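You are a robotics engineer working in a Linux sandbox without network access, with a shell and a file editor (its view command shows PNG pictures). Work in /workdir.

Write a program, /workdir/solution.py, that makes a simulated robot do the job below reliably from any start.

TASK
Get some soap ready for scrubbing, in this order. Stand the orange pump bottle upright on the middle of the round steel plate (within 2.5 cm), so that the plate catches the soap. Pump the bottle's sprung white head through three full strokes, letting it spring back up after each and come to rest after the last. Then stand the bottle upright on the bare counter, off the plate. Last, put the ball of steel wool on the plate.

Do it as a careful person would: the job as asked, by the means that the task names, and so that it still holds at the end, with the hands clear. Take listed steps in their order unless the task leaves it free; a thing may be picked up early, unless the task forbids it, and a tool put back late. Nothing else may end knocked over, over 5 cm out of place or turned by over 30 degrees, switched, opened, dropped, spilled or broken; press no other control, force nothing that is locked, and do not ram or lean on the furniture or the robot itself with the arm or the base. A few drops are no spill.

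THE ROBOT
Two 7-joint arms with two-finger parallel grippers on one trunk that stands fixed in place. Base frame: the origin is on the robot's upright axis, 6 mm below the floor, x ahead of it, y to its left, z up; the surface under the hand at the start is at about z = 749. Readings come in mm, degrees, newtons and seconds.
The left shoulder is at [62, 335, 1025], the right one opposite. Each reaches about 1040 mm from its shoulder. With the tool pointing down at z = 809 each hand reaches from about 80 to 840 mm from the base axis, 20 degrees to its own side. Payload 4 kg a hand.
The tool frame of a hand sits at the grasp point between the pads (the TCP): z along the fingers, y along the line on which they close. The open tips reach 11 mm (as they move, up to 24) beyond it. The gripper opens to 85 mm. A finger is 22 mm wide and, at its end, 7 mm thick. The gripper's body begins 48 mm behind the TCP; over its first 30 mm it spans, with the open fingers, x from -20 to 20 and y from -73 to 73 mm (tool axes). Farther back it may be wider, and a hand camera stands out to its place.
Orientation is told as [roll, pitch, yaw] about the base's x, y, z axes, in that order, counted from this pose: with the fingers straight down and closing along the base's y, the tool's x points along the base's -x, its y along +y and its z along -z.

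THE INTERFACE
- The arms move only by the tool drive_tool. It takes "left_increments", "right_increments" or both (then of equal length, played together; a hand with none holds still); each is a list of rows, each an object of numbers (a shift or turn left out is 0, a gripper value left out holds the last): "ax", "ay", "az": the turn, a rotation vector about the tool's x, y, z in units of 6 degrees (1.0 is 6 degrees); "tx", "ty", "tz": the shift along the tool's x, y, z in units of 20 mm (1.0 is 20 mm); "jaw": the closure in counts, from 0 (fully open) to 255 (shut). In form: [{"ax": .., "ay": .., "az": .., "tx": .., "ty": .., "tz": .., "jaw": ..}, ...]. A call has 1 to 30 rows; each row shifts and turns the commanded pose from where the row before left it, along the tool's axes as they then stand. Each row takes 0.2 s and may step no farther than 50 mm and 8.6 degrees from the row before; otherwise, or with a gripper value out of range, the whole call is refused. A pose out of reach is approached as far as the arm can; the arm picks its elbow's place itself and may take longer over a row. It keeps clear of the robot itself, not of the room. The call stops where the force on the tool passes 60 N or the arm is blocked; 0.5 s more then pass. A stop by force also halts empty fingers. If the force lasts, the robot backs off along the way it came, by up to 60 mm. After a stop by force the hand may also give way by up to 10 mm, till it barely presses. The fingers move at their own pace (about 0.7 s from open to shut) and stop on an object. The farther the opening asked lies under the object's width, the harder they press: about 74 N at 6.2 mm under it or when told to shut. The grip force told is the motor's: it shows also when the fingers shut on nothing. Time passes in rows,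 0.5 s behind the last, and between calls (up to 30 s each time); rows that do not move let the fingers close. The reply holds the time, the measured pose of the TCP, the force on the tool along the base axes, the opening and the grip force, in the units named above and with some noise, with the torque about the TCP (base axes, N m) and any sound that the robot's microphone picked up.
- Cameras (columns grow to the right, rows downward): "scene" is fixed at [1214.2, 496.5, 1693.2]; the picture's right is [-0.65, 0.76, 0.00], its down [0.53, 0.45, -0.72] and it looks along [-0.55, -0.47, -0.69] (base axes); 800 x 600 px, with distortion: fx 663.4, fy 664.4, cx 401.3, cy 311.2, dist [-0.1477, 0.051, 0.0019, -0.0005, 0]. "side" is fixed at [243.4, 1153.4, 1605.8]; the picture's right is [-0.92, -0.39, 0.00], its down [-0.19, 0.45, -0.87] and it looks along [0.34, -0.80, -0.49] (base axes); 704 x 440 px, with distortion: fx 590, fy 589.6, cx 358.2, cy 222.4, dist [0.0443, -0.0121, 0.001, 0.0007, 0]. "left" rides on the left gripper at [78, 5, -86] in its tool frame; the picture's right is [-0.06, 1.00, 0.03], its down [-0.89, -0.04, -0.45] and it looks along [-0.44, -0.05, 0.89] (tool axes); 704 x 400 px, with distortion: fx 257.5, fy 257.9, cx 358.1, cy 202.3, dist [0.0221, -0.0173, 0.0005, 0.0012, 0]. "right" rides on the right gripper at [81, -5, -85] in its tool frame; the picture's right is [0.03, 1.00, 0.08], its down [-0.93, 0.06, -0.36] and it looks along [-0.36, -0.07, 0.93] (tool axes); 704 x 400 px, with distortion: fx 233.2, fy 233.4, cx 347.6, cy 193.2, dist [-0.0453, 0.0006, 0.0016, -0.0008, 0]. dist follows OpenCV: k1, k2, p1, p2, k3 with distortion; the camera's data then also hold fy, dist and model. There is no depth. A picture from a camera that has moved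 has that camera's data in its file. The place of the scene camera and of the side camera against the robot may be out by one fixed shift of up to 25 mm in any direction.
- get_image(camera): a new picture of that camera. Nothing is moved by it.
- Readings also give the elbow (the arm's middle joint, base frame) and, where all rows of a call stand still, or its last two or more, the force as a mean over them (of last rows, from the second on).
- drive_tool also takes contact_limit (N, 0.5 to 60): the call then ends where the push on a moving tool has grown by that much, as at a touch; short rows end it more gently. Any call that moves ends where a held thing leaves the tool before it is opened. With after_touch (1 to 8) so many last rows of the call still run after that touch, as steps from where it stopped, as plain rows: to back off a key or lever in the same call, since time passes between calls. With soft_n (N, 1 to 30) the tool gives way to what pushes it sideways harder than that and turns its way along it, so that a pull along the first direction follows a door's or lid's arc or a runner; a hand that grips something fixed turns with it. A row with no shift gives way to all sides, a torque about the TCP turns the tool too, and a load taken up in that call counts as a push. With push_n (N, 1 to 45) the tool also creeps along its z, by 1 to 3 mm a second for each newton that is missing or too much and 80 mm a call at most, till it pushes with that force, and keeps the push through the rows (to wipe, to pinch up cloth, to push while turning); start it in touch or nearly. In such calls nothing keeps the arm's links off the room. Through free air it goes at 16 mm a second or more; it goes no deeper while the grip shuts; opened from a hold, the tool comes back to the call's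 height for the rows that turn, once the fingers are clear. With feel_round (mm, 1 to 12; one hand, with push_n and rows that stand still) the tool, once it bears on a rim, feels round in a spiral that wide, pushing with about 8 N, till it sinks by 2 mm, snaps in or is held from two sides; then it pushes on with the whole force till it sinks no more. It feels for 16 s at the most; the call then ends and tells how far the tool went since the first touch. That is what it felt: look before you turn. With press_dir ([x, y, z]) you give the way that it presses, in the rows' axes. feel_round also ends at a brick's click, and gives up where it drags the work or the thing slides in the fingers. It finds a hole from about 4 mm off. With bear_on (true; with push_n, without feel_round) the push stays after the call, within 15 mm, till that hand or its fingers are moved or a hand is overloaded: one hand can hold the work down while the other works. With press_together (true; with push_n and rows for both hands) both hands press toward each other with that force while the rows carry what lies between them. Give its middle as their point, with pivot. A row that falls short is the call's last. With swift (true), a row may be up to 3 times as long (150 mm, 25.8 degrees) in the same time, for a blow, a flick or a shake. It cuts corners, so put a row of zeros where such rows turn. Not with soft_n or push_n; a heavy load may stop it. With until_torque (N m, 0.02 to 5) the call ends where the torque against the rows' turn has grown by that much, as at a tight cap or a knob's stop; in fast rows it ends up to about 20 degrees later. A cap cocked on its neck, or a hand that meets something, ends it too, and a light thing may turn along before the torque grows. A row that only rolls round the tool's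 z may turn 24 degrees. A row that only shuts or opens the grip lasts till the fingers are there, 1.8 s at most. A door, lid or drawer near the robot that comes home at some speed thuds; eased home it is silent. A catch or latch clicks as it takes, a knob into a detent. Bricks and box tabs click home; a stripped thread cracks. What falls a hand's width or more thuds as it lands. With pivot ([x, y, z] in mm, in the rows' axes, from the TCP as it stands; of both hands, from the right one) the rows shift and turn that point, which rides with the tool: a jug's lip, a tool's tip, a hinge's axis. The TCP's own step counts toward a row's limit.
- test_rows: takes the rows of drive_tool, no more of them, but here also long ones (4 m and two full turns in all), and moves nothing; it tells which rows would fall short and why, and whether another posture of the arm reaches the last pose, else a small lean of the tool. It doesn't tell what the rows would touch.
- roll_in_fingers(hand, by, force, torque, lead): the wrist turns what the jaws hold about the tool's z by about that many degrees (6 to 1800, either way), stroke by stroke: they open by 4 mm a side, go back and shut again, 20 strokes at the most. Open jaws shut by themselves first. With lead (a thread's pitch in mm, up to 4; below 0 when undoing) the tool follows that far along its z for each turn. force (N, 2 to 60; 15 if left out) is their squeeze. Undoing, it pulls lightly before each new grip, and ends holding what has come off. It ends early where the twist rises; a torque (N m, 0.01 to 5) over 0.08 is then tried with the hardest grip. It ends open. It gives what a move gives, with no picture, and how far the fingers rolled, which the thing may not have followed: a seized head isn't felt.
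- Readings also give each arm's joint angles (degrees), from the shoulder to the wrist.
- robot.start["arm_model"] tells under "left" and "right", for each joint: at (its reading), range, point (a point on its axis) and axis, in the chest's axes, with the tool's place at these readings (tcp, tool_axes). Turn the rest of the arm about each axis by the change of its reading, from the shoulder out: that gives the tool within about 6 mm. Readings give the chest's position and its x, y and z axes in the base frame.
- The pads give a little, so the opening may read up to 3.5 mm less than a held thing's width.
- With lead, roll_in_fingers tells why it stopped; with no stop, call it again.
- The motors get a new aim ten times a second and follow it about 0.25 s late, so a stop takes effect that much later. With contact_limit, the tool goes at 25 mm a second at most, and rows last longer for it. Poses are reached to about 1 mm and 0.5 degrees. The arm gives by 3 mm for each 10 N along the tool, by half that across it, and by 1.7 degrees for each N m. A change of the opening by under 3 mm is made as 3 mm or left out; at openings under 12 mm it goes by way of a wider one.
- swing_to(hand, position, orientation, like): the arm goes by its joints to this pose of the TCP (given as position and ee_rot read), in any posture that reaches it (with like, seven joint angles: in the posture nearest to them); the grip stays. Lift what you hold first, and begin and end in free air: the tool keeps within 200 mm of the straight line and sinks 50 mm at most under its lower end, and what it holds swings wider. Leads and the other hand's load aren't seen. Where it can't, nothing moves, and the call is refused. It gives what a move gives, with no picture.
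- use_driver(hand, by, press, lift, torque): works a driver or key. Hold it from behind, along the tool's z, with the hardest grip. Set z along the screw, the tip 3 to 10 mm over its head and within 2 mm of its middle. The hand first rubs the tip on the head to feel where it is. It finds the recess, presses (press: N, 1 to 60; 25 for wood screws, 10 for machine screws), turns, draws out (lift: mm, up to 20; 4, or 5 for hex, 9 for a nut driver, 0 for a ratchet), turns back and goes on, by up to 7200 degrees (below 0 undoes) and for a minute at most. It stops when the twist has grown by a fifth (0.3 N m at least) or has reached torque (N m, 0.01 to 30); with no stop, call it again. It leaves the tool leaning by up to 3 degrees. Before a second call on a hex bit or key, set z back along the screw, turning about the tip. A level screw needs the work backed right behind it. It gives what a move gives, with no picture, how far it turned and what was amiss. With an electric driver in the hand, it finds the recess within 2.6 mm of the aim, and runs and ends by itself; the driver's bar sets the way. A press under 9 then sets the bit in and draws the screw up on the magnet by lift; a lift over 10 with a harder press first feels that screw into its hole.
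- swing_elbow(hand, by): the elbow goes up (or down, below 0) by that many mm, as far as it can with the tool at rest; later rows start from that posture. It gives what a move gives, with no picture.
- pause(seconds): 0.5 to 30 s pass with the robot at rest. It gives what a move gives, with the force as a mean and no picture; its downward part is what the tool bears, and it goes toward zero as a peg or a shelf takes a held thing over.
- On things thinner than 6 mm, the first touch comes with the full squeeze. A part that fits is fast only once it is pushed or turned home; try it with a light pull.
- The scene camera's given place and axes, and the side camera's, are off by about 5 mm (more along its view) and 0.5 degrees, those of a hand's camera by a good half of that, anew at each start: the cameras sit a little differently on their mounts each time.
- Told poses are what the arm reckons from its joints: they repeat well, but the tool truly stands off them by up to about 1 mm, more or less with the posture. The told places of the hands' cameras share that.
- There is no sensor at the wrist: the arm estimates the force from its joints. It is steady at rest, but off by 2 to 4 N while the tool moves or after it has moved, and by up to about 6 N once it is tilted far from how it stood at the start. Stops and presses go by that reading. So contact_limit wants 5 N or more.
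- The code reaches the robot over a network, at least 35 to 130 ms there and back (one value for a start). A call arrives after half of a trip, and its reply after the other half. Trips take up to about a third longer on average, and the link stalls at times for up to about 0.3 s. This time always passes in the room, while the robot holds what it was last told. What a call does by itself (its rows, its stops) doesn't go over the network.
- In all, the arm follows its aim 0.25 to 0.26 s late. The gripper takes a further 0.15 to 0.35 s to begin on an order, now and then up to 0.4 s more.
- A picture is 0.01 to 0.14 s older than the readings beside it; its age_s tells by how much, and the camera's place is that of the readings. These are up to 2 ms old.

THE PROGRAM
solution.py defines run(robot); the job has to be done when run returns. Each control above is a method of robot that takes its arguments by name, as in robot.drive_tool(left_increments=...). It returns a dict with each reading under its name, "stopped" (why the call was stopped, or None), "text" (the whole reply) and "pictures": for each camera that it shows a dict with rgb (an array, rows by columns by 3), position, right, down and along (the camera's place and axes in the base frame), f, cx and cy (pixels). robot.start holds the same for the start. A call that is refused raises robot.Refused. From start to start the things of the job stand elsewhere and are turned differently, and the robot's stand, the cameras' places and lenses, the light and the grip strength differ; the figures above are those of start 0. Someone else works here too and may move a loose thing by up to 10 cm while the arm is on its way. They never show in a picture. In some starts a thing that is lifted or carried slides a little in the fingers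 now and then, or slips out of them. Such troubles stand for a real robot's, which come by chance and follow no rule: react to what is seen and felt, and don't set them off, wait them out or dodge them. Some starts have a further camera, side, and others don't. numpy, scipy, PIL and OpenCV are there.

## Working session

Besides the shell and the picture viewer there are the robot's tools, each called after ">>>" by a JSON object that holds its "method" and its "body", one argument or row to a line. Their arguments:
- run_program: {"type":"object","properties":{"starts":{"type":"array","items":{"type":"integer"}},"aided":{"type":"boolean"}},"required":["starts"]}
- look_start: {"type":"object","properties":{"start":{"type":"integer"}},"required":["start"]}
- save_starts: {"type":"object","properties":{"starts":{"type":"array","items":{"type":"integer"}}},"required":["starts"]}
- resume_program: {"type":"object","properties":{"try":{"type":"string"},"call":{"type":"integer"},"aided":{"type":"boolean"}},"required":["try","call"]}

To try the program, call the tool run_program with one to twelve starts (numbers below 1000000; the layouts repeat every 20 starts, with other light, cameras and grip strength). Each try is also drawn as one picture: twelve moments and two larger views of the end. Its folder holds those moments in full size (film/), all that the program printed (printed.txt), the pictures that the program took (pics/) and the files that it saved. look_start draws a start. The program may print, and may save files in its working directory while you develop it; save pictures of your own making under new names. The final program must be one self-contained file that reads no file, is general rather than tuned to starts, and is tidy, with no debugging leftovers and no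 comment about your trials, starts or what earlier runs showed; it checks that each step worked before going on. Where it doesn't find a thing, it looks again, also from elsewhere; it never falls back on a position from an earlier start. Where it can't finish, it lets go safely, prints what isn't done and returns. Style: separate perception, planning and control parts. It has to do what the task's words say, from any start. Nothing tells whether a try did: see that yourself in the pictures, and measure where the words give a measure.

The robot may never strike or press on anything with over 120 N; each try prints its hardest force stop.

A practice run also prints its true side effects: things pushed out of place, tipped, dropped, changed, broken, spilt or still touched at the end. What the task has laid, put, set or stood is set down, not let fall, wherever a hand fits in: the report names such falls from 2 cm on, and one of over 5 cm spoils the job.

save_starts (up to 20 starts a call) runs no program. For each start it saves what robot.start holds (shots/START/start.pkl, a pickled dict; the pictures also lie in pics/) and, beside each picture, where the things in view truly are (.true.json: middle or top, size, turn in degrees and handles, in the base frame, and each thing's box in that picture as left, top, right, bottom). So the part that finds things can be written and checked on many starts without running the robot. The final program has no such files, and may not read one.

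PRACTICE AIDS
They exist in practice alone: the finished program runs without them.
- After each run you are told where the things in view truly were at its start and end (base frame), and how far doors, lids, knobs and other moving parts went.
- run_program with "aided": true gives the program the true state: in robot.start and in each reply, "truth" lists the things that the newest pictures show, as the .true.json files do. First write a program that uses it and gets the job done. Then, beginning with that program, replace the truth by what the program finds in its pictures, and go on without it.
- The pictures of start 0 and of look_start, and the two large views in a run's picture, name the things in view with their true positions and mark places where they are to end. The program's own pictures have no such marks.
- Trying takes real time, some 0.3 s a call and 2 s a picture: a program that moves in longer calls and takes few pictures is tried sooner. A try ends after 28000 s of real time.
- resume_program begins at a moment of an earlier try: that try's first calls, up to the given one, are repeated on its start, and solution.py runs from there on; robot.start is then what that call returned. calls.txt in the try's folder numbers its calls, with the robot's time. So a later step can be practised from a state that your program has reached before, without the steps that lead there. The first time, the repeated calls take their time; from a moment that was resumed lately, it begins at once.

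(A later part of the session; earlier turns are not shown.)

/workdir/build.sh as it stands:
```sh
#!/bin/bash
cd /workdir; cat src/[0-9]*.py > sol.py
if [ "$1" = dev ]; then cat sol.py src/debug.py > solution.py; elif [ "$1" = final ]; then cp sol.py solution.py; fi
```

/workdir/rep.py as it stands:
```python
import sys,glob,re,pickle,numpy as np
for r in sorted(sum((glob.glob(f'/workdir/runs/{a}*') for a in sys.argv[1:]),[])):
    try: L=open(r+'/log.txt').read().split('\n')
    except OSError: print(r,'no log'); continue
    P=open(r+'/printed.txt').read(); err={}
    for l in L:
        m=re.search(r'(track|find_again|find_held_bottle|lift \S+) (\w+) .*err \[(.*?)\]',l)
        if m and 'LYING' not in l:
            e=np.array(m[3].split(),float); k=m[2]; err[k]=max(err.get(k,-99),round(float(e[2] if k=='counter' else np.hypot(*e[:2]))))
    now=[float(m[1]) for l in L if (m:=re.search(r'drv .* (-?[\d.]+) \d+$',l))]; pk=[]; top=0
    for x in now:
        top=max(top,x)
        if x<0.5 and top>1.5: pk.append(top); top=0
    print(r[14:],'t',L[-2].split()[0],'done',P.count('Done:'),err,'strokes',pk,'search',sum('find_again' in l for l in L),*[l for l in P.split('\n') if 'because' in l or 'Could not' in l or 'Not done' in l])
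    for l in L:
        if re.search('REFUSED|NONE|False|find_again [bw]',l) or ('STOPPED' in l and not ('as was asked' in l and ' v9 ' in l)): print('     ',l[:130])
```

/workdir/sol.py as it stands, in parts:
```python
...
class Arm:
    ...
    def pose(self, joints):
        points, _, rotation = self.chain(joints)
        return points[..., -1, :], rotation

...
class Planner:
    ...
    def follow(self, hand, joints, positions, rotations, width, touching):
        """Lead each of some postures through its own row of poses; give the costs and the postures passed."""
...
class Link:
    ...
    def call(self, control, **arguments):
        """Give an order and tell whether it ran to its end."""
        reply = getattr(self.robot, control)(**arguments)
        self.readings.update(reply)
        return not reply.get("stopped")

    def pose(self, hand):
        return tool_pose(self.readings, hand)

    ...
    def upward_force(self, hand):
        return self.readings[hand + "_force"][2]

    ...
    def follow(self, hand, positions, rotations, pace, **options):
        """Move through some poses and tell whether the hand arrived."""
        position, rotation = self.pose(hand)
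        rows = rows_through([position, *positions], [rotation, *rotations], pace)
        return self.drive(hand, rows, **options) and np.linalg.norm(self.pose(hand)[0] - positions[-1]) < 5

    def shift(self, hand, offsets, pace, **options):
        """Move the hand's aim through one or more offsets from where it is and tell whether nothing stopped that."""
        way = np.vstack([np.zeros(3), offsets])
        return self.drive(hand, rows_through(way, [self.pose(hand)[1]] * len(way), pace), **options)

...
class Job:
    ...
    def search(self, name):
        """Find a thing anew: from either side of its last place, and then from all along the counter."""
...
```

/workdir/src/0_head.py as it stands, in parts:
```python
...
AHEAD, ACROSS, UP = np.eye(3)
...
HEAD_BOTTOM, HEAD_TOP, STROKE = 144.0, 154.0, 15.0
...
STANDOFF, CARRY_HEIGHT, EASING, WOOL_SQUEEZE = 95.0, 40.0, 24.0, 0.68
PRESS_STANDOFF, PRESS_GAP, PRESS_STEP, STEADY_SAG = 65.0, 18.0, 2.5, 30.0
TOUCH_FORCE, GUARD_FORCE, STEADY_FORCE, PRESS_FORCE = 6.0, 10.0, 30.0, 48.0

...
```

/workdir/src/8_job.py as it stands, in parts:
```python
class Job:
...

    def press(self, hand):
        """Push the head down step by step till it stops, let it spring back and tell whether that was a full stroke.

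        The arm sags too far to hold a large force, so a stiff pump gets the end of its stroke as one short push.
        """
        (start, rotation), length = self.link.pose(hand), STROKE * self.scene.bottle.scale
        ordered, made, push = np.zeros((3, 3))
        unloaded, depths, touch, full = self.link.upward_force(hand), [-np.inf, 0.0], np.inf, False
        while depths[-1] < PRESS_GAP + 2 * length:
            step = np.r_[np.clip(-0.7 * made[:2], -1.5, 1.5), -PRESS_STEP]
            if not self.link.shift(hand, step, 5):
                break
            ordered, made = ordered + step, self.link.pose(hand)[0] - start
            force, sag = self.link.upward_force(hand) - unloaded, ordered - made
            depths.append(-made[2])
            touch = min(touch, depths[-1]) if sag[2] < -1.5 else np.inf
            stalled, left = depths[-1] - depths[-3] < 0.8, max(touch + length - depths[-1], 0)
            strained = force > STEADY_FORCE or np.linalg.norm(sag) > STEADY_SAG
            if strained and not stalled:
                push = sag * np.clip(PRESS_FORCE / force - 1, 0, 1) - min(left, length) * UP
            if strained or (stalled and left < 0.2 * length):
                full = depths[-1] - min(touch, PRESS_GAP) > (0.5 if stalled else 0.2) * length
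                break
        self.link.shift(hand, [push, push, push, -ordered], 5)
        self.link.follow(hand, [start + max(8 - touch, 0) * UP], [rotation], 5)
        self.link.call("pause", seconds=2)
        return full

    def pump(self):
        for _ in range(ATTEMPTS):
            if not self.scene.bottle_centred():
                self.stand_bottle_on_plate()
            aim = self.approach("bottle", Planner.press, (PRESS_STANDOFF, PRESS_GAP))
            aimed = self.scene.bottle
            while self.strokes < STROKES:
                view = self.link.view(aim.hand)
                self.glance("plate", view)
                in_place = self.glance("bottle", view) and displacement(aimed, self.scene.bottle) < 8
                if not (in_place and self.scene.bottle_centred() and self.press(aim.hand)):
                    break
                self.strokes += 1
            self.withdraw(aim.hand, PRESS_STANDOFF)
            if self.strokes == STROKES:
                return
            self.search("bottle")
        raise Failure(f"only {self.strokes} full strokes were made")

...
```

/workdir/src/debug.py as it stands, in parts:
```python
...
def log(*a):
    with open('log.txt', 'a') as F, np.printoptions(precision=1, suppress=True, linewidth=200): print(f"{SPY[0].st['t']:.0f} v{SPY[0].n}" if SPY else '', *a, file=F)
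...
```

>>> {"method": "run_program", "body": {
  "starts": [8,2,5,7,11,12],
  "aided": true
}}

```text
start 8: the program ran to its end; ended at 257 s after 165 calls; force stops 0; side effects: none; picture: runs/022_start8/film.png
truly, at the start (base frame, mm): hand wash bottle middle [375.0, -242.0, 824.0], turned 107.0 degrees; steel side plate middle [732.0, -179.0, 769.0], turned 109.0 degrees; hand wash pump middle [395.0, -235.0, 916.0], slid to -0.0 (shut 0.0, open 15.0); utility counter top [775.0, -15.0, 762.0], turned 133.0 degrees; steel scourer middle [699.0, 87.0, 779.0]; yard door bolt middle [301.0, -507.0, 1030.0], slid to 0.0 (shut 0.0, open 48.0); lantern charging cradle plug middle [613.0, -466.0, 933.0], turned -137.0 degrees; lantern charger wall switch middle [665.0, -410.0, 937.0], turned to -11.0 degrees (shut -11.0, open 11.0); lantern charging cradle middle [539.0, -290.0, 777.0], turned -137.0 degrees; lantern charging cradle cord middle [593.0, -430.0, 805.0]
truly, at the end (base frame, mm): hand wash bottle middle [438.0, -191.0, 824.0], turned 107.0 degrees; steel side plate middle [733.0, -179.0, 769.0], turned 109.0 degrees; hand wash pump middle [458.0, -185.0, 916.0], slid to -0.0 (shut 0.0, open 15.0); utility counter top [775.0, -15.0, 762.0], turned 133.0 degrees; steel scourer middle [735.0, -176.0, 782.0]; checked towel middle [565.0, 582.0, 1049.0], its own corners [[670.0, 493.0, 920.0], [490.0, 683.0, 908.0], [461.0, 668.0, 921.0], [645.0, 484.0, 911.0]], 9% lying open; yard door bolt middle [301.0, -507.0, 1030.0], slid to 0.0 (shut 0.0, open 48.0)
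truly, parts that move: hand wash pump slides from 0 (shut) to 15 (open) mm: -0 at the start, -0 to 14.2 on the way, -0 at the end; yard door bolt slides from 0 (shut) to 48 (open) mm: 0 at the start, 0 to 0 on the way, 0 at the end; lantern charger wall switch turns from -11 (shut) to 11 (open) degrees: -11 at the start, -11 to -11 on the way, -11 at the end; top utility drawer slides from 0 (shut) to 304 (open) mm: 0 at the start, 0 to 0 on the way, 0 at the end
Done: find the things
Done: feel the counter's height
Done: stand the bottle on the plate
Done: pump three full strokes
Done: stand the bottle on the bare counter
Done: put the steel wool on the plate
Done: check the result

start 2: the program ran to its end; ended at 260 s after 164 calls; force stops 0; side effects: none; picture: runs/022_start2/film.png
truly, at the start (base frame, mm): hand wash bottle middle [702.0, -131.0, 927.0], turned 15.0 degrees; steel side plate middle [662.0, 74.0, 867.0], turned -132.0 degrees; hand wash pump middle [708.0, -154.0, 1028.0], slid to -0.0 (shut 0.0, open 17.0); utility counter top [751.0, 42.0, 859.0], turned 139.0 degrees; steel scourer middle [759.0, 225.0, 877.0]; lantern charging cradle middle [524.0, -287.0, 875.0], turned -131.0 degrees; yard door bolt middle [287.0, -552.0, 1162.0], slid to 0.0 (shut 0.0, open 52.0); lantern charger wall switch middle [675.0, -404.0, 1057.0], turned to -11.0 degrees (shut -11.0, open 11.0)
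truly, at the end (base frame, mm): hand wash bottle middle [542.0, -65.0, 927.0], turned 14.0 degrees; steel side plate middle [663.0, 73.0, 867.0], turned -132.0 degrees; hand wash pump middle [548.0, -88.0, 1028.0], slid to -0.0 (shut 0.0, open 17.0); utility counter top [751.0, 42.0, 859.0], turned 139.0 degrees; steel scourer middle [663.0, 72.0, 881.0]; yard door bolt middle [287.0, -552.0, 1162.0], slid to 0.0 (shut 0.0, open 52.0)
truly, parts that move: hand wash pump slides from 0 (shut) to 17 (open) mm: -0 at the start, -0 to 15.1 on the way, -0 at the end; yard door bolt slides from 0 (shut) to 52 (open) mm: 0 at the start, 0 to 0 on the way, 0 at the end; lantern charger wall switch turns from -11 (shut) to 11 (open) degrees: -11 at the start, -11 to -11 on the way, -11 at the end; top utility drawer slides from 0 (shut) to 336 (open) mm: 0 at the start, 0 to 0 on the way, 0 at the end
Done: find the things
Done: feel the counter's height
Done: stand the bottle on the plate
Done: pump three full strokes
Done: stand the bottle on the bare counter
Done: put the steel wool on the plate
Done: check the result

start 5: the program ran to its end; ended at 299 s after 188 calls; force stops 0; side effects: none; picture: runs/022_start5/film.png
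truly, at the start (base frame, mm): hand wash bottle middle [287.0, -227.0, 753.0], turned -125.0 degrees; steel side plate middle [648.0, 57.0, 699.0], turned -118.0 degrees; hand wash pump middle [270.0, -215.0, 844.0], slid to -0.0 (shut 0.0, open 15.0); utility counter top [720.0, -28.0, 692.0], turned 136.0 degrees; steel scourer middle [809.0, 107.0, 708.0]; lantern charger wall switch middle [625.0, -424.0, 853.0], turned to -11.0 degrees (shut -11.0, open 11.0); lantern charging cradle plug middle [576.0, -482.0, 849.0], turned -134.0 degrees; lantern charging cradle middle [496.0, -311.0, 705.0], turned -134.0 degrees; checked towel middle [488.0, 558.0, 947.0], its own corners [[595.0, 474.0, 819.0], [409.0, 656.0, 809.0], [379.0, 637.0, 819.0], [571.0, 464.0, 810.0]], 9% lying open; lantern charging cradle cord middle [556.0, -450.0, 729.0]
truly, at the end (base frame, mm): hand wash bottle middle [562.0, -90.0, 753.0], turned -169.0 degrees; steel side plate middle [646.0, 59.0, 699.0], turned -118.0 degrees; hand wash pump middle [558.0, -70.0, 844.0], slid to -0.0 (shut 0.0, open 15.0); utility counter top [720.0, -28.0, 692.0], turned 136.0 degrees; steel scourer middle [651.0, 54.0, 712.0]; yard door bolt middle [267.0, -534.0, 939.0], slid to 0.0 (shut 0.0, open 47.0)
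truly, parts that move: hand wash pump slides from 0 (shut) to 15 (open) mm: -0 at the start, -0 to 14.5 on the way, -0 at the end; lantern charger wall switch turns from -11 (shut) to 11 (open) degrees: -11 at the start, -11 to -11 on the way, -11 at the end; yard door bolt slides from 0 (shut) to 47 (open) mm: 0 at the start, 0 to 0 on the way, 0 at the end; top utility drawer slides from 0 (shut) to 302 (open) mm: 0 at the start, 0 to 0 on the way, 0 at the end; laundry cupboard door turns from 0 (shut) to 105 (open) degrees: 0 at the start, 0 to 0 on the way, 0 at the end
Done: find the things
Done: feel the counter's height
Done: stand the bottle on the plate
Done: pump three full strokes
Done: stand the bottle on the bare counter
Done: put the steel wool on the plate
Done: check the result

start 7: the program ran to its end; ended at 251 s after 167 calls; force stops 0; side effects: none; picture: runs/022_start7/film.png
truly, at the start (base frame, mm): hand wash bottle middle [411.0, -149.0, 787.0], turned -80.0 degrees; steel side plate middle [704.0, -122.0, 731.0], turned -88.0 degrees; hand wash pump middle [390.0, -152.0, 880.0], slid to -0.0 (shut 0.0, open 15.0); utility counter top [731.0, 52.0, 724.0], turned 142.0 degrees; steel scourer middle [629.0, 150.0, 741.0]; yard door bolt middle [325.0, -512.0, 979.0], slid to 0.0 (shut 0.0, open 48.0); lantern charging cradle plug middle [634.0, -426.0, 886.0], turned -128.0 degrees; lantern charger wall switch middle [677.0, -362.0, 890.0], turned to -11.0 degrees (shut -11.0, open 11.0); lantern charging cradle middle [533.0, -260.0, 738.0], turned -128.0 degrees; lantern charging cradle cord middle [609.0, -395.0, 763.0]
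truly, at the end (base frame, mm): hand wash bottle middle [415.0, -172.0, 787.0], turned -81.0 degrees; steel side plate middle [705.0, -122.0, 731.0], turned -88.0 degrees; hand wash pump middle [394.0, -175.0, 880.0], slid to -0.0 (shut 0.0, open 15.0); utility counter top [731.0, 52.0, 724.0], turned 142.0 degrees; steel scourer middle [705.0, -120.0, 745.0]; yard door bolt middle [325.0, -512.0, 979.0], slid to 0.0 (shut 0.0, open 48.0)
truly, parts that move: hand wash pump slides from 0 (shut) to 15 (open) mm: -0 at the start, -0 to 13.8 on the way, -0 at the end; yard door bolt slides from 0 (shut) to 48 (open) mm: 0 at the start, 0 to 0 on the way, 0 at the end; lantern charger wall switch turns from -11 (shut) to 11 (open) degrees: -11 at the start, -11 to -11 on the way, -11 at the end; top utility drawer slides from 0 (shut) to 309 (open) mm: 0 at the start, 0 to 0 on the way, 0 at the end
Done: find the things
Done: feel the counter's height
Done: stand the bottle on the plate
Done: pump three full strokes
Done: stand the bottle on the bare counter
Done: put the steel wool on the plate
Done: check the result

start 11: the program ran to its end; ended at 246 s after 169 calls; force stops 0; side effects: none; picture: runs/022_start11/film.png
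truly, at the start (base frame, mm): hand wash bottle middle [602.0, -76.0, 777.0], turned -177.0 degrees; steel side plate middle [730.0, 86.0, 722.0], turned 46.0 degrees; hand wash pump middle [600.0, -55.0, 869.0], slid to -0.0 (shut 0.0, open 15.0); utility counter top [748.0, 48.0, 715.0], turned 139.0 degrees; steel scourer middle [837.0, 184.0, 732.0]; lantern charger wall switch middle [674.0, -358.0, 882.0], turned to -11.0 degrees (shut -11.0, open 11.0); lantern charging cradle plug middle [628.0, -419.0, 878.0], turned -131.0 degrees; lantern charging cradle middle [537.0, -250.0, 729.0], turned -131.0 degrees; lantern charging cradle cord middle [605.0, -387.0, 754.0]; yard door bolt middle [319.0, -488.0, 970.0], slid to 0.0 (shut 0.0, open 48.0)
truly, at the end (base frame, mm): hand wash bottle middle [661.0, -71.0, 777.0], turned -152.0 degrees; steel side plate middle [730.0, 85.0, 722.0], turned 46.0 degrees; hand wash pump middle [651.0, -53.0, 869.0], slid to -0.0 (shut 0.0, open 15.0); utility counter top [748.0, 48.0, 715.0], turned 139.0 degrees; steel scourer middle [729.0, 87.0, 736.0]; yard door bolt middle [319.0, -488.0, 970.0], slid to 0.0 (shut 0.0, open 48.0)
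truly, parts that move: hand wash pump slides from 0 (shut) to 15 (open) mm: -0 at the start, -0 to 15.3 on the way, -0 at the end; lantern charger wall switch turns from -11 (shut) to 11 (open) degrees: -11 at the start, -11 to -11 on the way, -11 at the end; yard door bolt slides from 0 (shut) to 48 (open) mm: 0 at the start, 0 to 0 on the way, 0 at the end; top utility drawer slides from 0 (shut) to 305 (open) mm: 0 at the start, 0 to 0 on the way, 0 at the end
Done: find the things
Done: feel the counter's height
Done: stand the bottle on the plate
Done: pump three full strokes
Done: stand the bottle on the bare counter
Done: put the steel wool on the plate
Done: check the result

start 12: the program ran to its end; ended at 263 s after 162 calls; force stops 0; side effects: none; picture: runs/022_start12/film.png
truly, at the start (base frame, mm): hand wash bottle middle [525.0, -133.0, 839.0], turned -21.0 degrees; steel side plate middle [717.0, 33.0, 778.0], turned 125.0 degrees; hand wash pump middle [517.0, -155.0, 941.0], slid to -0.0 (shut 0.0, open 17.0); utility counter top [850.0, -54.0, 770.0], turned 138.0 degrees; steel scourer middle [787.0, 166.0, 788.0]; lantern charging cradle middle [610.0, -381.0, 784.0], turned -132.0 degrees
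truly, at the end (base frame, mm): hand wash bottle middle [660.0, -134.0, 839.0], turned -21.0 degrees; steel side plate middle [718.0, 33.0, 778.0], turned 125.0 degrees; hand wash pump middle [651.0, -156.0, 941.0], slid to -0.0 (shut 0.0, open 17.0); utility counter top [850.0, -54.0, 770.0], turned 138.0 degrees; steel scourer middle [715.0, 41.0, 792.0]
truly, parts that move: hand wash pump slides from 0 (shut) to 17 (open) mm: -0 at the start, -0 to 17 on the way, -0 at the end; lantern charger wall switch turns from -11 (shut) to 11 (open) degrees: -11 at the start, -11 to -11 on the way, -11 at the end; yard door bolt slides from 0 (shut) to 53 (open) mm: 0 at the start, 0 to 0 on the way, 0 at the end; top utility drawer slides from 0 (shut) to 340 (open) mm: 0 at the start, 0 to 0 on the way, 0 at the end
Done: find the things
Done: feel the counter's height
Done: stand the bottle on the plate
Done: pump three full strokes
Done: stand the bottle on the bare counter
Done: put the steel wool on the plate
Done: check the result
```

```bash
cd /workdir && python3 rep.py 022; for s in 2 7; do awk '/press (left|right)/{f=1} f' runs/022_start$s/log.txt | grep "drv\|press" | sed -n 4,36p | cut -c1-110 | tail -22; echo; done; grep -h "lower" -B3 runs/022_start{11,12}/log.txt | cut -c1-110 | head -40
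```

```text
022_start11 t 242 done 7 {'bottle': 4, 'plate': 3, 'wool': 2, 'counter': 0} strokes [15.3, 15.3, 15.3] search 3
      53 v11 find_again bottle [602.1 -75.8 711.9] 95 err [ 0.1  0.2 -3.1] 2 q 91.0 (2.6s)
      53 v11 find_again wool [838.7 185.8 711.9] 0 err [ 1.7  1.8 -3.1] 0 q [89. 26.] (0.2s)
022_start12 t 256 done 7 {'bottle': 6, 'plate': 10, 'wool': 7, 'counter': -1} strokes [17.0, 17.0, 17.0] search 3
      57 v11 find_again bottle [ 530.1 -129.   764.9] -112 err [ 5.1  4.  -5.1] -1 q 92.0 (2.8s)
      57 v11 find_again wool [791.9 170.5 764.9] 0 err [ 4.9  4.5 -5.1] 0 q [59. 22.] (0.3s)
      205 v25 track wool NONE q [32. 17.] (0.0s)
022_start2 t 254 done 7 {'bottle': 6, 'plate': 6, 'wool': 8, 'counter': 1} strokes [15.1, 15.1, 13.9] search 3
      57 v11 find_again bottle [ 696.8 -128.3  866.6] -73 err [-5.2  2.7  7.6] 2 q 95.0 (2.8s)
      57 v11 find_again wool [751.2 223.5 866.6] 0 err [-7.8 -1.5  7.6] 0 q [87. 21.] (0.3s)
      88 v15 STOPPED drive_tool stopped in row 21 (left hand): the force on the tool changed by as much as was asked; the commanded pose
      207 v25 track wool NONE q [17.  7.] (0.0s)
022_start5 t 295 done 7 {'bottle': 11, 'plate': 7, 'wool': 6, 'counter': 0} strokes [14.5, 13.4, 13.4] search 6
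      57 v11 find_again bottle [ 291.  -220.6  687.7] 145 err [ 4.   6.4 -4.3] 0 q 94.0 (2.5s)
      57 v11 find_again wool [808.5 111.2 687.7] 0 err [-0.5  4.2 -4.3] 0 q [81. 23.] (0.2s)
      77 v13 STOPPED drive_tool stopped in row 10 (right hand): the force on the tool changed by as much as was asked; the commanded pos
      77 v14 track bottle NONE q 0.0 (0.2s)
      85 v16 find_again bottle [ 356.4 -202.1  691.6] 149 err [ 4.4  3.9 -0.4] 1 q 86.0 (2.5s)
      85 v16 find_again wool [809.7 110.4 691.6] 0 err [ 0.7  3.4 -0.4] 0 q [67. 22.] (0.2s)
022_start7 t 242 done 7 {'bottle': 7, 'plate': 6, 'wool': 2, 'counter': 0} strokes [13.8, 13.8, 13.7] search 3
      54 v11 find_again bottle [ 411.  -150.3  720.2] -171 err [-0.  -1.3 -3.8] -1 q 88.0 (2.6s)
      54 v11 find_again wool [630.6 151.  720.2] 0 err [ 1.6  1.  -3.8] 0 q [87. 24.] (0.2s)
      197 v25 track wool NONE q [17.  7.] (0.0s)
022_start8 t 252 done 7 {'bottle': 9, 'plate': 6, 'wool': 5, 'counter': 1} strokes [14.2, 12.6, 13.4] search 3
      59 v11 find_again bottle [ 375.5 -237.9  767. ] 15 err [0.5 4.1 5. ] -2 q 90.0 (2.6s)
      59 v11 find_again wool [697.5  88.8 767. ] 0 err [-1.5  1.8  5. ] 0 q [84. 24.] (0.2s)
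      94 v15 STOPPED drive_tool stopped in row 21 (right hand): the force on the tool changed by as much as was asked; the commanded pos
      202 v25 track wool NONE q [17.  9.] (0.0s)
      209 v25 STOPPED drive_tool stopped in row 21 (right hand): the force on the tool changed by as much as was asked; the commanded po
111 v19   drv l 1 [660.5, 73.4, 1063.4] [-1.8, 0.6, 11.9] 0.0 49.3 2.4 0
112 v19   drv l 1 [660.6, 73.7, 1062.3] [-2.4, 1.4, 13.3] 0.0 50.1 3.4 0
113 v19   drv l 1 [660.6, 73.6, 1061.3] [-2.8, 1.3, 14.0] 0.0 49.9 4.2 0
114 v19   drv l 1 [660.5, 73.4, 1060.1] [-2.6, 1.2, 15.9] 0.0 49.7 5.4 0
115 v19   drv l 1 [660.5, 73.4, 1059.3] [-3.0, 1.6, 16.9] 0.0 50.0 6.2 0
116 v19   drv l 1 [660.4, 73.4, 1058.1] [-3.4, 1.7, 19.4] 0.0 50.1 7.4 0
116 v19   drv l 1 [660.7, 73.3, 1056.9] [-3.2, 3.3, 21.3] 0.0 49.8 8.7 0
117 v19   drv l 1 [660.5, 73.4, 1056.0] [-3.1, 3.4, 22.4] 0.0 49.9 9.6 0
118 v19   drv l 1 [660.4, 73.5, 1054.7] [-3.4, 3.1, 24.6] 0.0 50.8 10.9 0
119 v19   drv l 1 [660.7, 73.5, 1053.6] [-4.8, 3.1, 26.1] 0.0 49.3 12.0 0
120 v19   drv l 1 [660.5, 73.4, 1052.6] [-5.8, 3.6, 26.7] 0.0 49.7 12.8 0
121 v19   drv l 1 [660.6, 73.3, 1051.3] [-4.6, 2.6, 29.9] 0.0 50.3 14.1 0
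122 v19   drv l 1 [660.6, 73.3, 1050.4] [-4.7, 2.7, 31.2] 0.0 49.8 15.1 0
126 v19   drv l 21 [661.7, 74.1, 1079.4] [-1.1, 0.0, -0.6] 0.0 44.9 -0.0 0
127 v19   drv l 1 [661.2, 73.3, 1080.7] [-0.6, 0.8, -0.9] 0.0 45.3 -0.0 0
130 v19 press -> True (0.1s)
131 v20   drv l 1 [661.0, 73.4, 1078.5] [-0.3, 0.0, -0.5] 0.0 45.3 -0.0 0
132 v20   drv l 1 [661.4, 73.3, 1076.2] [-0.2, 0.3, -0.8] 0.0 45.4 -0.0 0
133 v20   drv l 1 [661.1, 73.2, 1073.8] [-1.0, -0.1, 0.6] 0.0 45.3 -0.0 0
134 v20   drv l 1 [661.1, 73.4, 1071.0] [-0.1, 0.0, -0.4] 0.0 44.9 -0.0 0
134 v20   drv l 1 [661.2, 73.2, 1069.0] [0.2, -0.1, -0.6] 0.0 45.4 -0.0 0
135 v20   drv l 1 [661.1, 73.2, 1065.9] [0.2, 0.2, -0.6] 0.0 49.8 -0.0 0

106 v19   drv r 1 [697.9, -117.9, 914.0] [-0.2, -0.5, 12.6] 0.0 15.9 1.5 0
107 v19   drv r 1 [697.9, -117.6, 913.1] [-0.6, -0.6, 14.4] 0.0 15.5 2.3 0
108 v19   drv r 1 [697.7, -117.9, 912.3] [-0.3, 0.1, 16.2] 0.0 15.6 3.3 0
109 v19   drv r 1 [698.0, -117.9, 910.9] [-0.7, -0.3, 17.6] 0.0 16.2 4.3 0
109 v19   drv r 1 [698.1, -117.7, 909.7] [-0.2, -0.5, 19.2] 0.0 15.8 5.4 0
110 v19   drv r 1 [698.0, -117.5, 909.1] [-0.8, -1.3, 21.1] 0.0 15.5 6.5 0
111 v19   drv r 1 [697.8, -117.8, 907.9] [-0.8, -0.8, 21.8] 0.0 15.8 7.3 0
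112 v19   drv r 1 [697.9, -117.6, 906.6] [-1.6, -1.4, 23.3] 0.0 16.0 8.6 0
112 v19   drv r 1 [697.8, -117.6, 905.7] [-1.2, -1.9, 24.9] 0.0 15.9 9.4 0
113 v19   drv r 1 [697.6, -117.6, 905.1] [-1.7, -2.1, 26.3] 0.0 15.6 10.4 0
114 v19   drv r 1 [697.7, -117.7, 903.9] [-0.3, -1.1, 28.0] 0.0 15.8 11.4 0
115 v19   drv r 1 [697.8, -117.6, 902.2] [-0.9, -1.5, 29.6] 0.0 15.7 12.8 0
116 v19   drv r 1 [697.7, -117.6, 901.4] [-1.5, -1.3, 31.4] 0.0 16.3 13.8 0
120 v19   drv r 21 [698.5, -117.3, 933.8] [0.3, 0.8, -0.3] 0.0 21.0 -0.0 0
121 v19   drv r 1 [697.0, -117.6, 933.2] [0.6, 0.7, 0.0] 0.0 21.1 -0.0 0
124 v19 press -> True (0.1s)
125 v20   drv r 1 [697.3, -117.7, 930.2] [0.4, 1.0, -0.3] 0.0 21.3 -0.0 0
125 v20   drv r 1 [697.6, -117.6, 927.4] [1.4, 1.0, 0.3] 0.0 21.3 -0.0 0
126 v20   drv r 1 [696.5, -117.4, 924.8] [0.2, 2.2, 0.8] 0.0 21.3 -0.0 0
127 v20   drv r 1 [696.9, -117.6, 922.1] [0.7, 1.7, 1.0] 0.0 20.6 -0.0 0
128 v20   drv r 1 [696.6, -117.9, 919.8] [0.4, 2.0, 1.3] 0.0 20.8 -0.0 0
128 v20   drv r 1 [696.8, -117.5, 917.2] [-0.2, 1.4, 1.8] 0.0 20.6 -0.0 0

76 v15   drv l 1 [729.0, 87.2, 919.9] [-1.1, -0.8, -4.8] 20.8 21.9 -0.0 2
78 v15   drv l 3 [729.8, 87.7, 904.7] [0.8, -0.4, -4.0] 20.8 21.9 -0.0 2
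82 v15   drv l 21 [730.6, 87.1, 880.3] [0.0, -0.1, -3.9] 20.8 21.5 -0.0 2
82 v15 lower -> True (0.0s)
--
198 v25   drv l 1 [659.7, -69.0, 915.7] [-0.5, 0.5, -5.5] 20.8 22.0 -0.0 0
200 v25   drv l 4 [659.6, -69.0, 899.9] [-0.1, 0.4, -5.1] 20.8 21.1 -0.0 0
204 v25   drv l 21 [660.0, -69.2, 875.7] [-0.9, -0.2, -2.4] 20.8 21.3 -0.0 0
204 v25 lower -> True (0.0s)
--
228 v30   drv l 1 [727.0, 85.9, 784.5] [1.1, -1.0, -1.4] 49.7 5.3 -0.0 0
229 v30   drv l 4 [727.0, 86.4, 768.3] [0.3, 0.0, -1.6] 49.7 5.0 -0.0 0
234 v30   drv l 21 [726.9, 86.4, 745.4] [0.1, -0.4, -0.6] 50.1 5.8 -0.0 0
234 v30 lower -> True (0.0s)
--
89 v15   drv r 2 [712.2, 28.2, 987.6] [1.4, 1.3, -5.7] 23.0 29.9 -0.0 1
90 v15   drv r 4 [712.3, 27.8, 969.5] [-0.3, 0.5, -5.6] 23.0 29.6 -0.0 1
95 v15   drv r 21 [712.5, 27.9, 945.7] [0.6, 0.1, -2.4] 23.0 30.0 0.0 1
95 v15 lower -> True (0.0s)
--
206 v25   drv r 1 [656.3, -139.5, 982.3] [0.2, 0.9, -6.6] 23.0 30.0 -0.0 1
207 v25   drv r 3 [655.4, -139.7, 967.7] [0.8, 1.8, -5.0] 23.0 29.9 -0.0 1
212 v25   drv r 21 [656.2, -139.3, 944.3] [-0.2, 2.2, -1.3] 23.0 29.3 -0.0 1
212 v25 lower -> True (0.0s)
--
239 v30   drv l 1 [712.3, 40.5, 839.6] [3.6, -0.9, -0.5] 54.1 6.1 -0.0 0
240 v30   drv l 4 [712.4, 40.5, 822.6] [1.4, 0.1, 0.6] 54.1 5.7 -0.0 0
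245 v30   drv l 21 [713.2, 41.2, 800.7] [1.4, 0.6, 3.8] 54.4 6.0 -0.0 0
245 v30 lower -> True (0.0s)
```

```bash
cd /workdir && grep -l "arm was blocked" runs/*/log.txt runs/*/printed.txt; head -c 1200 runs/018_start8/calls.txt | tail -c 500; echo; grep -n "blocked" runs/*/calls.txt | cut -c1-300 | head; sed -n 100,112p runs/018_start8/calls.txt | cut -c1-250
```

```text
runs/013_start11/log.txt
runs/014_start1/log.txt
runs/015_start15/log.txt
runs/018_start8/log.txt
runs/004_start0/printed.txt
runs/019_start8/printed.txt
runs/021_start8/printed.txt
t_image
37 89.2 s drive_tool
38 91.0 s drive_tool
39 93.2 s drive_tool
40 95.8 s swing_to
41 102.0 s swing_to
42 106.6 s swing_to
43 107.8 s drive_tool
44 108.6 s drive_tool
45 108.7 s get_image
46 109.6 s drive_tool
47 112.3 s swing_to
48 114.5 s swing_to
49 117.9 s swing_to
50 118.0 s get_image
51 120.0 s swing_to
52 120.1 s get_image
53 128.2 s swing_to
54 132.0 s swing_to
55 135.6 s swing_to
56 137.4 s drive_tool
57 138.2 s drive_tool
58 138.2 s get_image
59 140.9 s drive_tool
60 141.0 s get
100 207.2 s drive_tool
101 208.0 s drive_tool
102 208.8 s drive_tool
103 209.6 s drive_tool
104 210.3 s drive_tool
105 211.1 s drive_tool
106 211.9 s drive_tool
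107 212.7 s drive_tool
108 214.0 s drive_tool
109 216.4 s drive_tool
110 218.5 s drive_tool
111 221.1 s pause
112 223.0 s drive_tool
```

View /workdir/runs/022_start8/film.png

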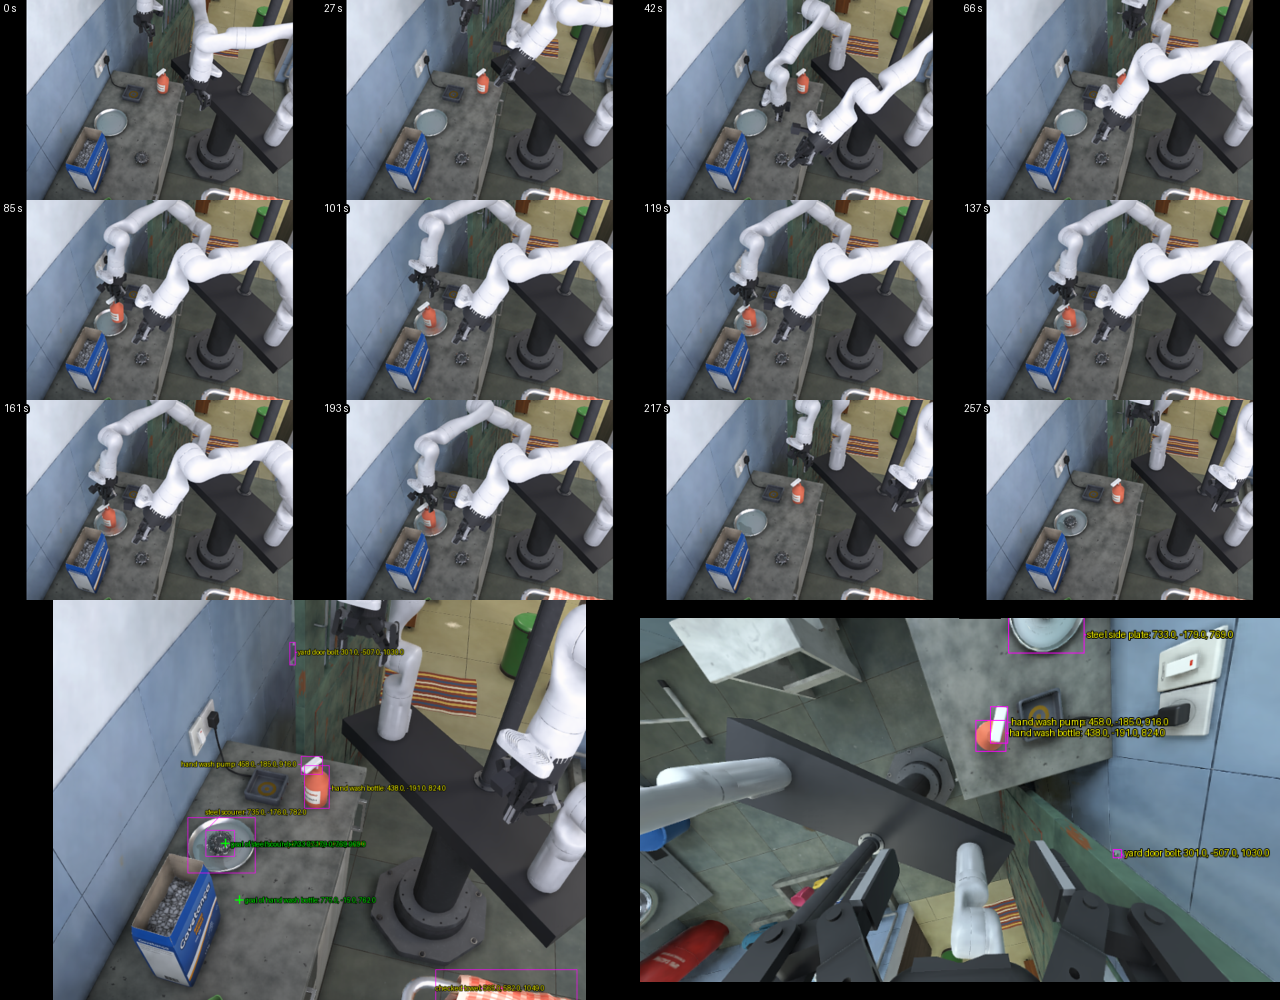

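```bash
cd /workdir && cat > t_blk.py <<'EOF'
import glob,re,numpy as np,sys
for f in sorted(sum((glob.glob(f'runs/{a}*/log.txt') for a in sys.argv[1:]),[])):
    L=open(f).read().split('\n'); seq=[]; post=''; out=[]
    for i,l in enumerate(L):
        m=re.search(r'press (left|right) tilt (\d+).*\[(.*)\]',l)
        if m: post=m[1][0]+' t'+m[2]+' '+' '.join(m[3].replace('.','').split()[:4])
        m=re.search(r'drv \w (\d+) \[(.*?)\] \[(.*?)\] 0.0 \S+ (\S+)',l)
        if m and m[1]=='1' and post: seq.append((eval(m[2]),eval(m[3]),m[4])); continue
        if len(seq)>7:
            blk='blocked' in l
            k=int(np.argmax([s[1][2] for s in seq])); lag=2.5*k-(seq[0][0][2]-seq[k][0][2])
            out.append(f"({lag:.0f}mm {seq[k][1][2]:.0f}N {seq[k][2]}{' BLK' if blk else ''})")
        seq=[]
    if out and max(float(o.split()[1][:-1]) for o in out)>24: print(f[5:-8],post,*out)
EOF
python3 t_blk.py 014 015 016 017 018 022; for r in 013_start11 014_start1 015_start15; do grep -B2 "arm was blocked" runs/$r/log.txt | cut -c1-120 | head -3; done
```

```text
014_start1 r t15 3 43 2 46 (33mm 33N 16.9) (34mm 33N 16.9) (31mm 32N 16.9)
014_start17 l t15 12 37 -9 58 (21mm 27N 16.9) (22mm 27N 16.9) (22mm 25N 16.9)
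014_start19 r t0 31 51 16 45 (19mm 23N 15.0) (18mm 23N 15.0) (19mm 25N 15.0)
015_start0 r t0 13 50 2 38 (23mm 29N 14.8) (21mm 24N 14.8) (22mm 31N 14.8)
015_start15 l t0 20 53 -8 48 (26mm 33N 14.8) (27mm 35N 14.8) (30mm 39N 14.8)
015_start2 l t15 16 42 -4 33 (33mm 37N 16.8) (34mm 40N 16.8) (33mm 39N 16.8)
015_start4 l t0 27 42 0 52 (19mm 24N 15.0) (19mm 25N 15.0) (19mm 26N 15.0)
016_start0 r t0 13 50 1 37 (22mm 28N 14.8) (22mm 27N 14.8) (22mm 27N 14.8)
016_start5 l t0 25 53 1 43 (32mm 39N 15.1) (31mm 39N 15.1) (31mm 37N 15.1)
016_start7 r t15 16 40 -3 63 (33mm 39N 15.5) (32mm 38N 15.5) (32mm 37N 15.5)
017_start1 r t15 3 44 1 45 (34mm 33N 16.9) (34mm 34N 16.9) (34mm 34N 16.9)
017_start14 l t0 -4 15 -0 93 (23mm 43N 16.6) (21mm 39N 16.6) (21mm 39N 16.6)
017_start5 l t0 25 53 1 42 (30mm 38N 15.1) (30mm 39N 15.1) (30mm 38N 15.1)
017_start7 r t15 17 41 -1 61 (33mm 36N 15.5) (34mm 38N 15.5) (34mm 38N 15.5)
017_start9 l t0 -13 6 -1 102 (15mm 31N 16.4) (14mm 31N 16.4) (12mm 28N 16.4)
018_start1 r t15 -6 49 -10 36 (33mm 33N 16.9) (33mm 32N 16.9) (34mm 33N 16.9)
018_start13 r t0 31 44 -4 57 (20mm 30N 15.2) (21mm 28N 15.2) (24mm 32N 15.2)
018_start15 r t15 38 54 18 50 (32mm 34N 14.8) (31mm 33N 14.8) (35mm 37N 14.8)
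018_start16 r t15 23 51 2 36 (27mm 32N 14.9) (27mm 26N 14.9) (28mm 28N 14.9)
018_start2 l t15 24 36 1 43 (34mm 39N 16.8) (34mm 39N 16.8) (32mm 37N 16.8)
018_start8 r t25 12 51 -4 41 (34mm 33N 14.8 BLK) (35mm 32N 14.7) (35mm 32N 14.5 BLK) (34mm 31N 14.3 BLK) (34mm 30N 13.0 BLK) (34mm 30N 13.0 BLK) (32mm 29N 12.1 BLK) (33mm 30N 13.4 BLK) (34mm 30N 13.2 BLK) (34mm 31N 13.3 BLK)
022_start11 l t15 14 53 -3 40 (26mm 27N 15.3) (28mm 28N 15.3) (28mm 28N 15.3)
022_start12 l t15 26 48 1 37 (12mm 15N 17.0) (10mm 14N 17.0) (29mm 31N 17.0)
022_start2 l t15 16 42 -4 32 (27mm 31N 15.1) (27mm 30N 15.1) (25mm 30N 13.9)
022_start5 l t0 24 52 1 44 (26mm 32N 14.5) (24mm 30N 13.4) (24mm 31N 13.4)
022_start7 r t15 22 41 1 61 (26mm 31N 13.8) (26mm 31N 13.8) (26mm 31N 13.7)
022_start8 r t15 9 44 -7 50 (30mm 30N 14.2) (27mm 29N 12.6) (28mm 30N 13.4)
105 v18   drv l 1 [729.5, 86.0, 888.2] [-4.8, 1.7, 38.1] 0.0 12.2 15.3 0
106 v18   drv l 1 [729.5, 85.9, 889.5] [-1.9, -0.2, 3.0] 0.0 12.0 14.5 0
106 v18 STOPPED drive_tool stopped in row 1 (left hand): the arm was blocked; the commanded pose is now the measured one
103 v17   drv r 1 [758.2, -305.1, 956.7] [-4.4, -0.7, 32.8] 0.0 14.1 16.9 0
106 v17   drv r 10 [760.2, -305.5, 966.2] [-6.0, 0.8, 14.4] 0.0 14.1 8.1 1
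106 v17 STOPPED drive_tool stopped in row 10 (right hand): the arm was blocked; the commanded pose is now the measured o
82 v12   drv r 15 [668.4, 12.5, 860.0] [0.6, -0.1, 0.6] 20.0 86.7 -0.0 1
84 v12   drv r 8 [705.9, -42.1, 826.8] [-0.1, -1.8, -2.5] 20.0 86.9 -0.0 36
84 v12 STOPPED drive_tool stopped in row 8 (right hand): the arm was blocked; the commanded pose is now the measured one
```

```bash
cd /workdir && python3 - <<'EOF'
p='src/8_job.py'; s=open(p).read()
a=s.index('    def press(self'); b=s.index('    def pump(self')
s=s[:a]+'''    def press(self, hand):
        """Push the head down step by step till it stops, let it spring back and tell whether that was a full stroke.

        A stretched arm sags too far to hold a large force, so it ends a stiff pump's stroke with one short push.
        """
        (start, rotation), length = self.link.pose(hand), STROKE * self.scene.bottle.scale
        ordered, made, push = np.zeros((3, 3))
        unloaded, depths, touch, full = self.link.upward_force(hand), [-np.inf, 0.0], np.inf, False
        while depths[-1] < PRESS_GAP + 2 * length:
            step = np.r_[np.clip(-0.7 * made[:2], -1.5, 1.5), -PRESS_STEP]
            if not self.link.shift(hand, step, 5):
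                full = depths[-1] - touch > 0.9 * length
                break
            ordered, made = ordered + step, self.link.pose(hand)[0] - start
            force, sag = self.link.upward_force(hand) - unloaded, ordered - made
            depths.append(-made[2])
            touch = min(touch, depths[-1]) if sag[2] < -1.5 else np.inf
            stalled, remaining = depths[-1] - depths[-3] < 0.8, np.clip(touch + length - depths[-1], 0, length)
            strained = force > STEADY_FORCE or np.linalg.norm(sag) > STEADY_SAG
            if strained and not stalled:
                push = sag * np.clip(PRESS_FORCE / max(force, 1) - 1, 0, 1) - remaining * UP
            if strained or (stalled and remaining < 0.25 * length):
                full = depths[-1] - min(touch, PRESS_GAP) > (0.5 if stalled else 0.2) * length
                break
        self.link.shift(hand, [push, push, push, -ordered], 5)
        self.link.follow(hand, [start + max(8 - touch, 0) * UP], [rotation], 5)
        self.link.call("pause", seconds=2)
        return full

'''+s[b:]
open(p,'w').write(s)
p='src/0_head.py'; s=open(p).read()
s=s.replace('= 65.0, 18.0, 2.5, 30.0','= 65.0, 18.0, 2.5, 33.0').replace('= 6.0, 10.0, 30.0, 48.0','= 6.0, 10.0, 42.0, 48.0')
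open(p,'w').write(s)
EOF
./build.sh dev && python3 -c "import solution"
```

```text
(no output)
```

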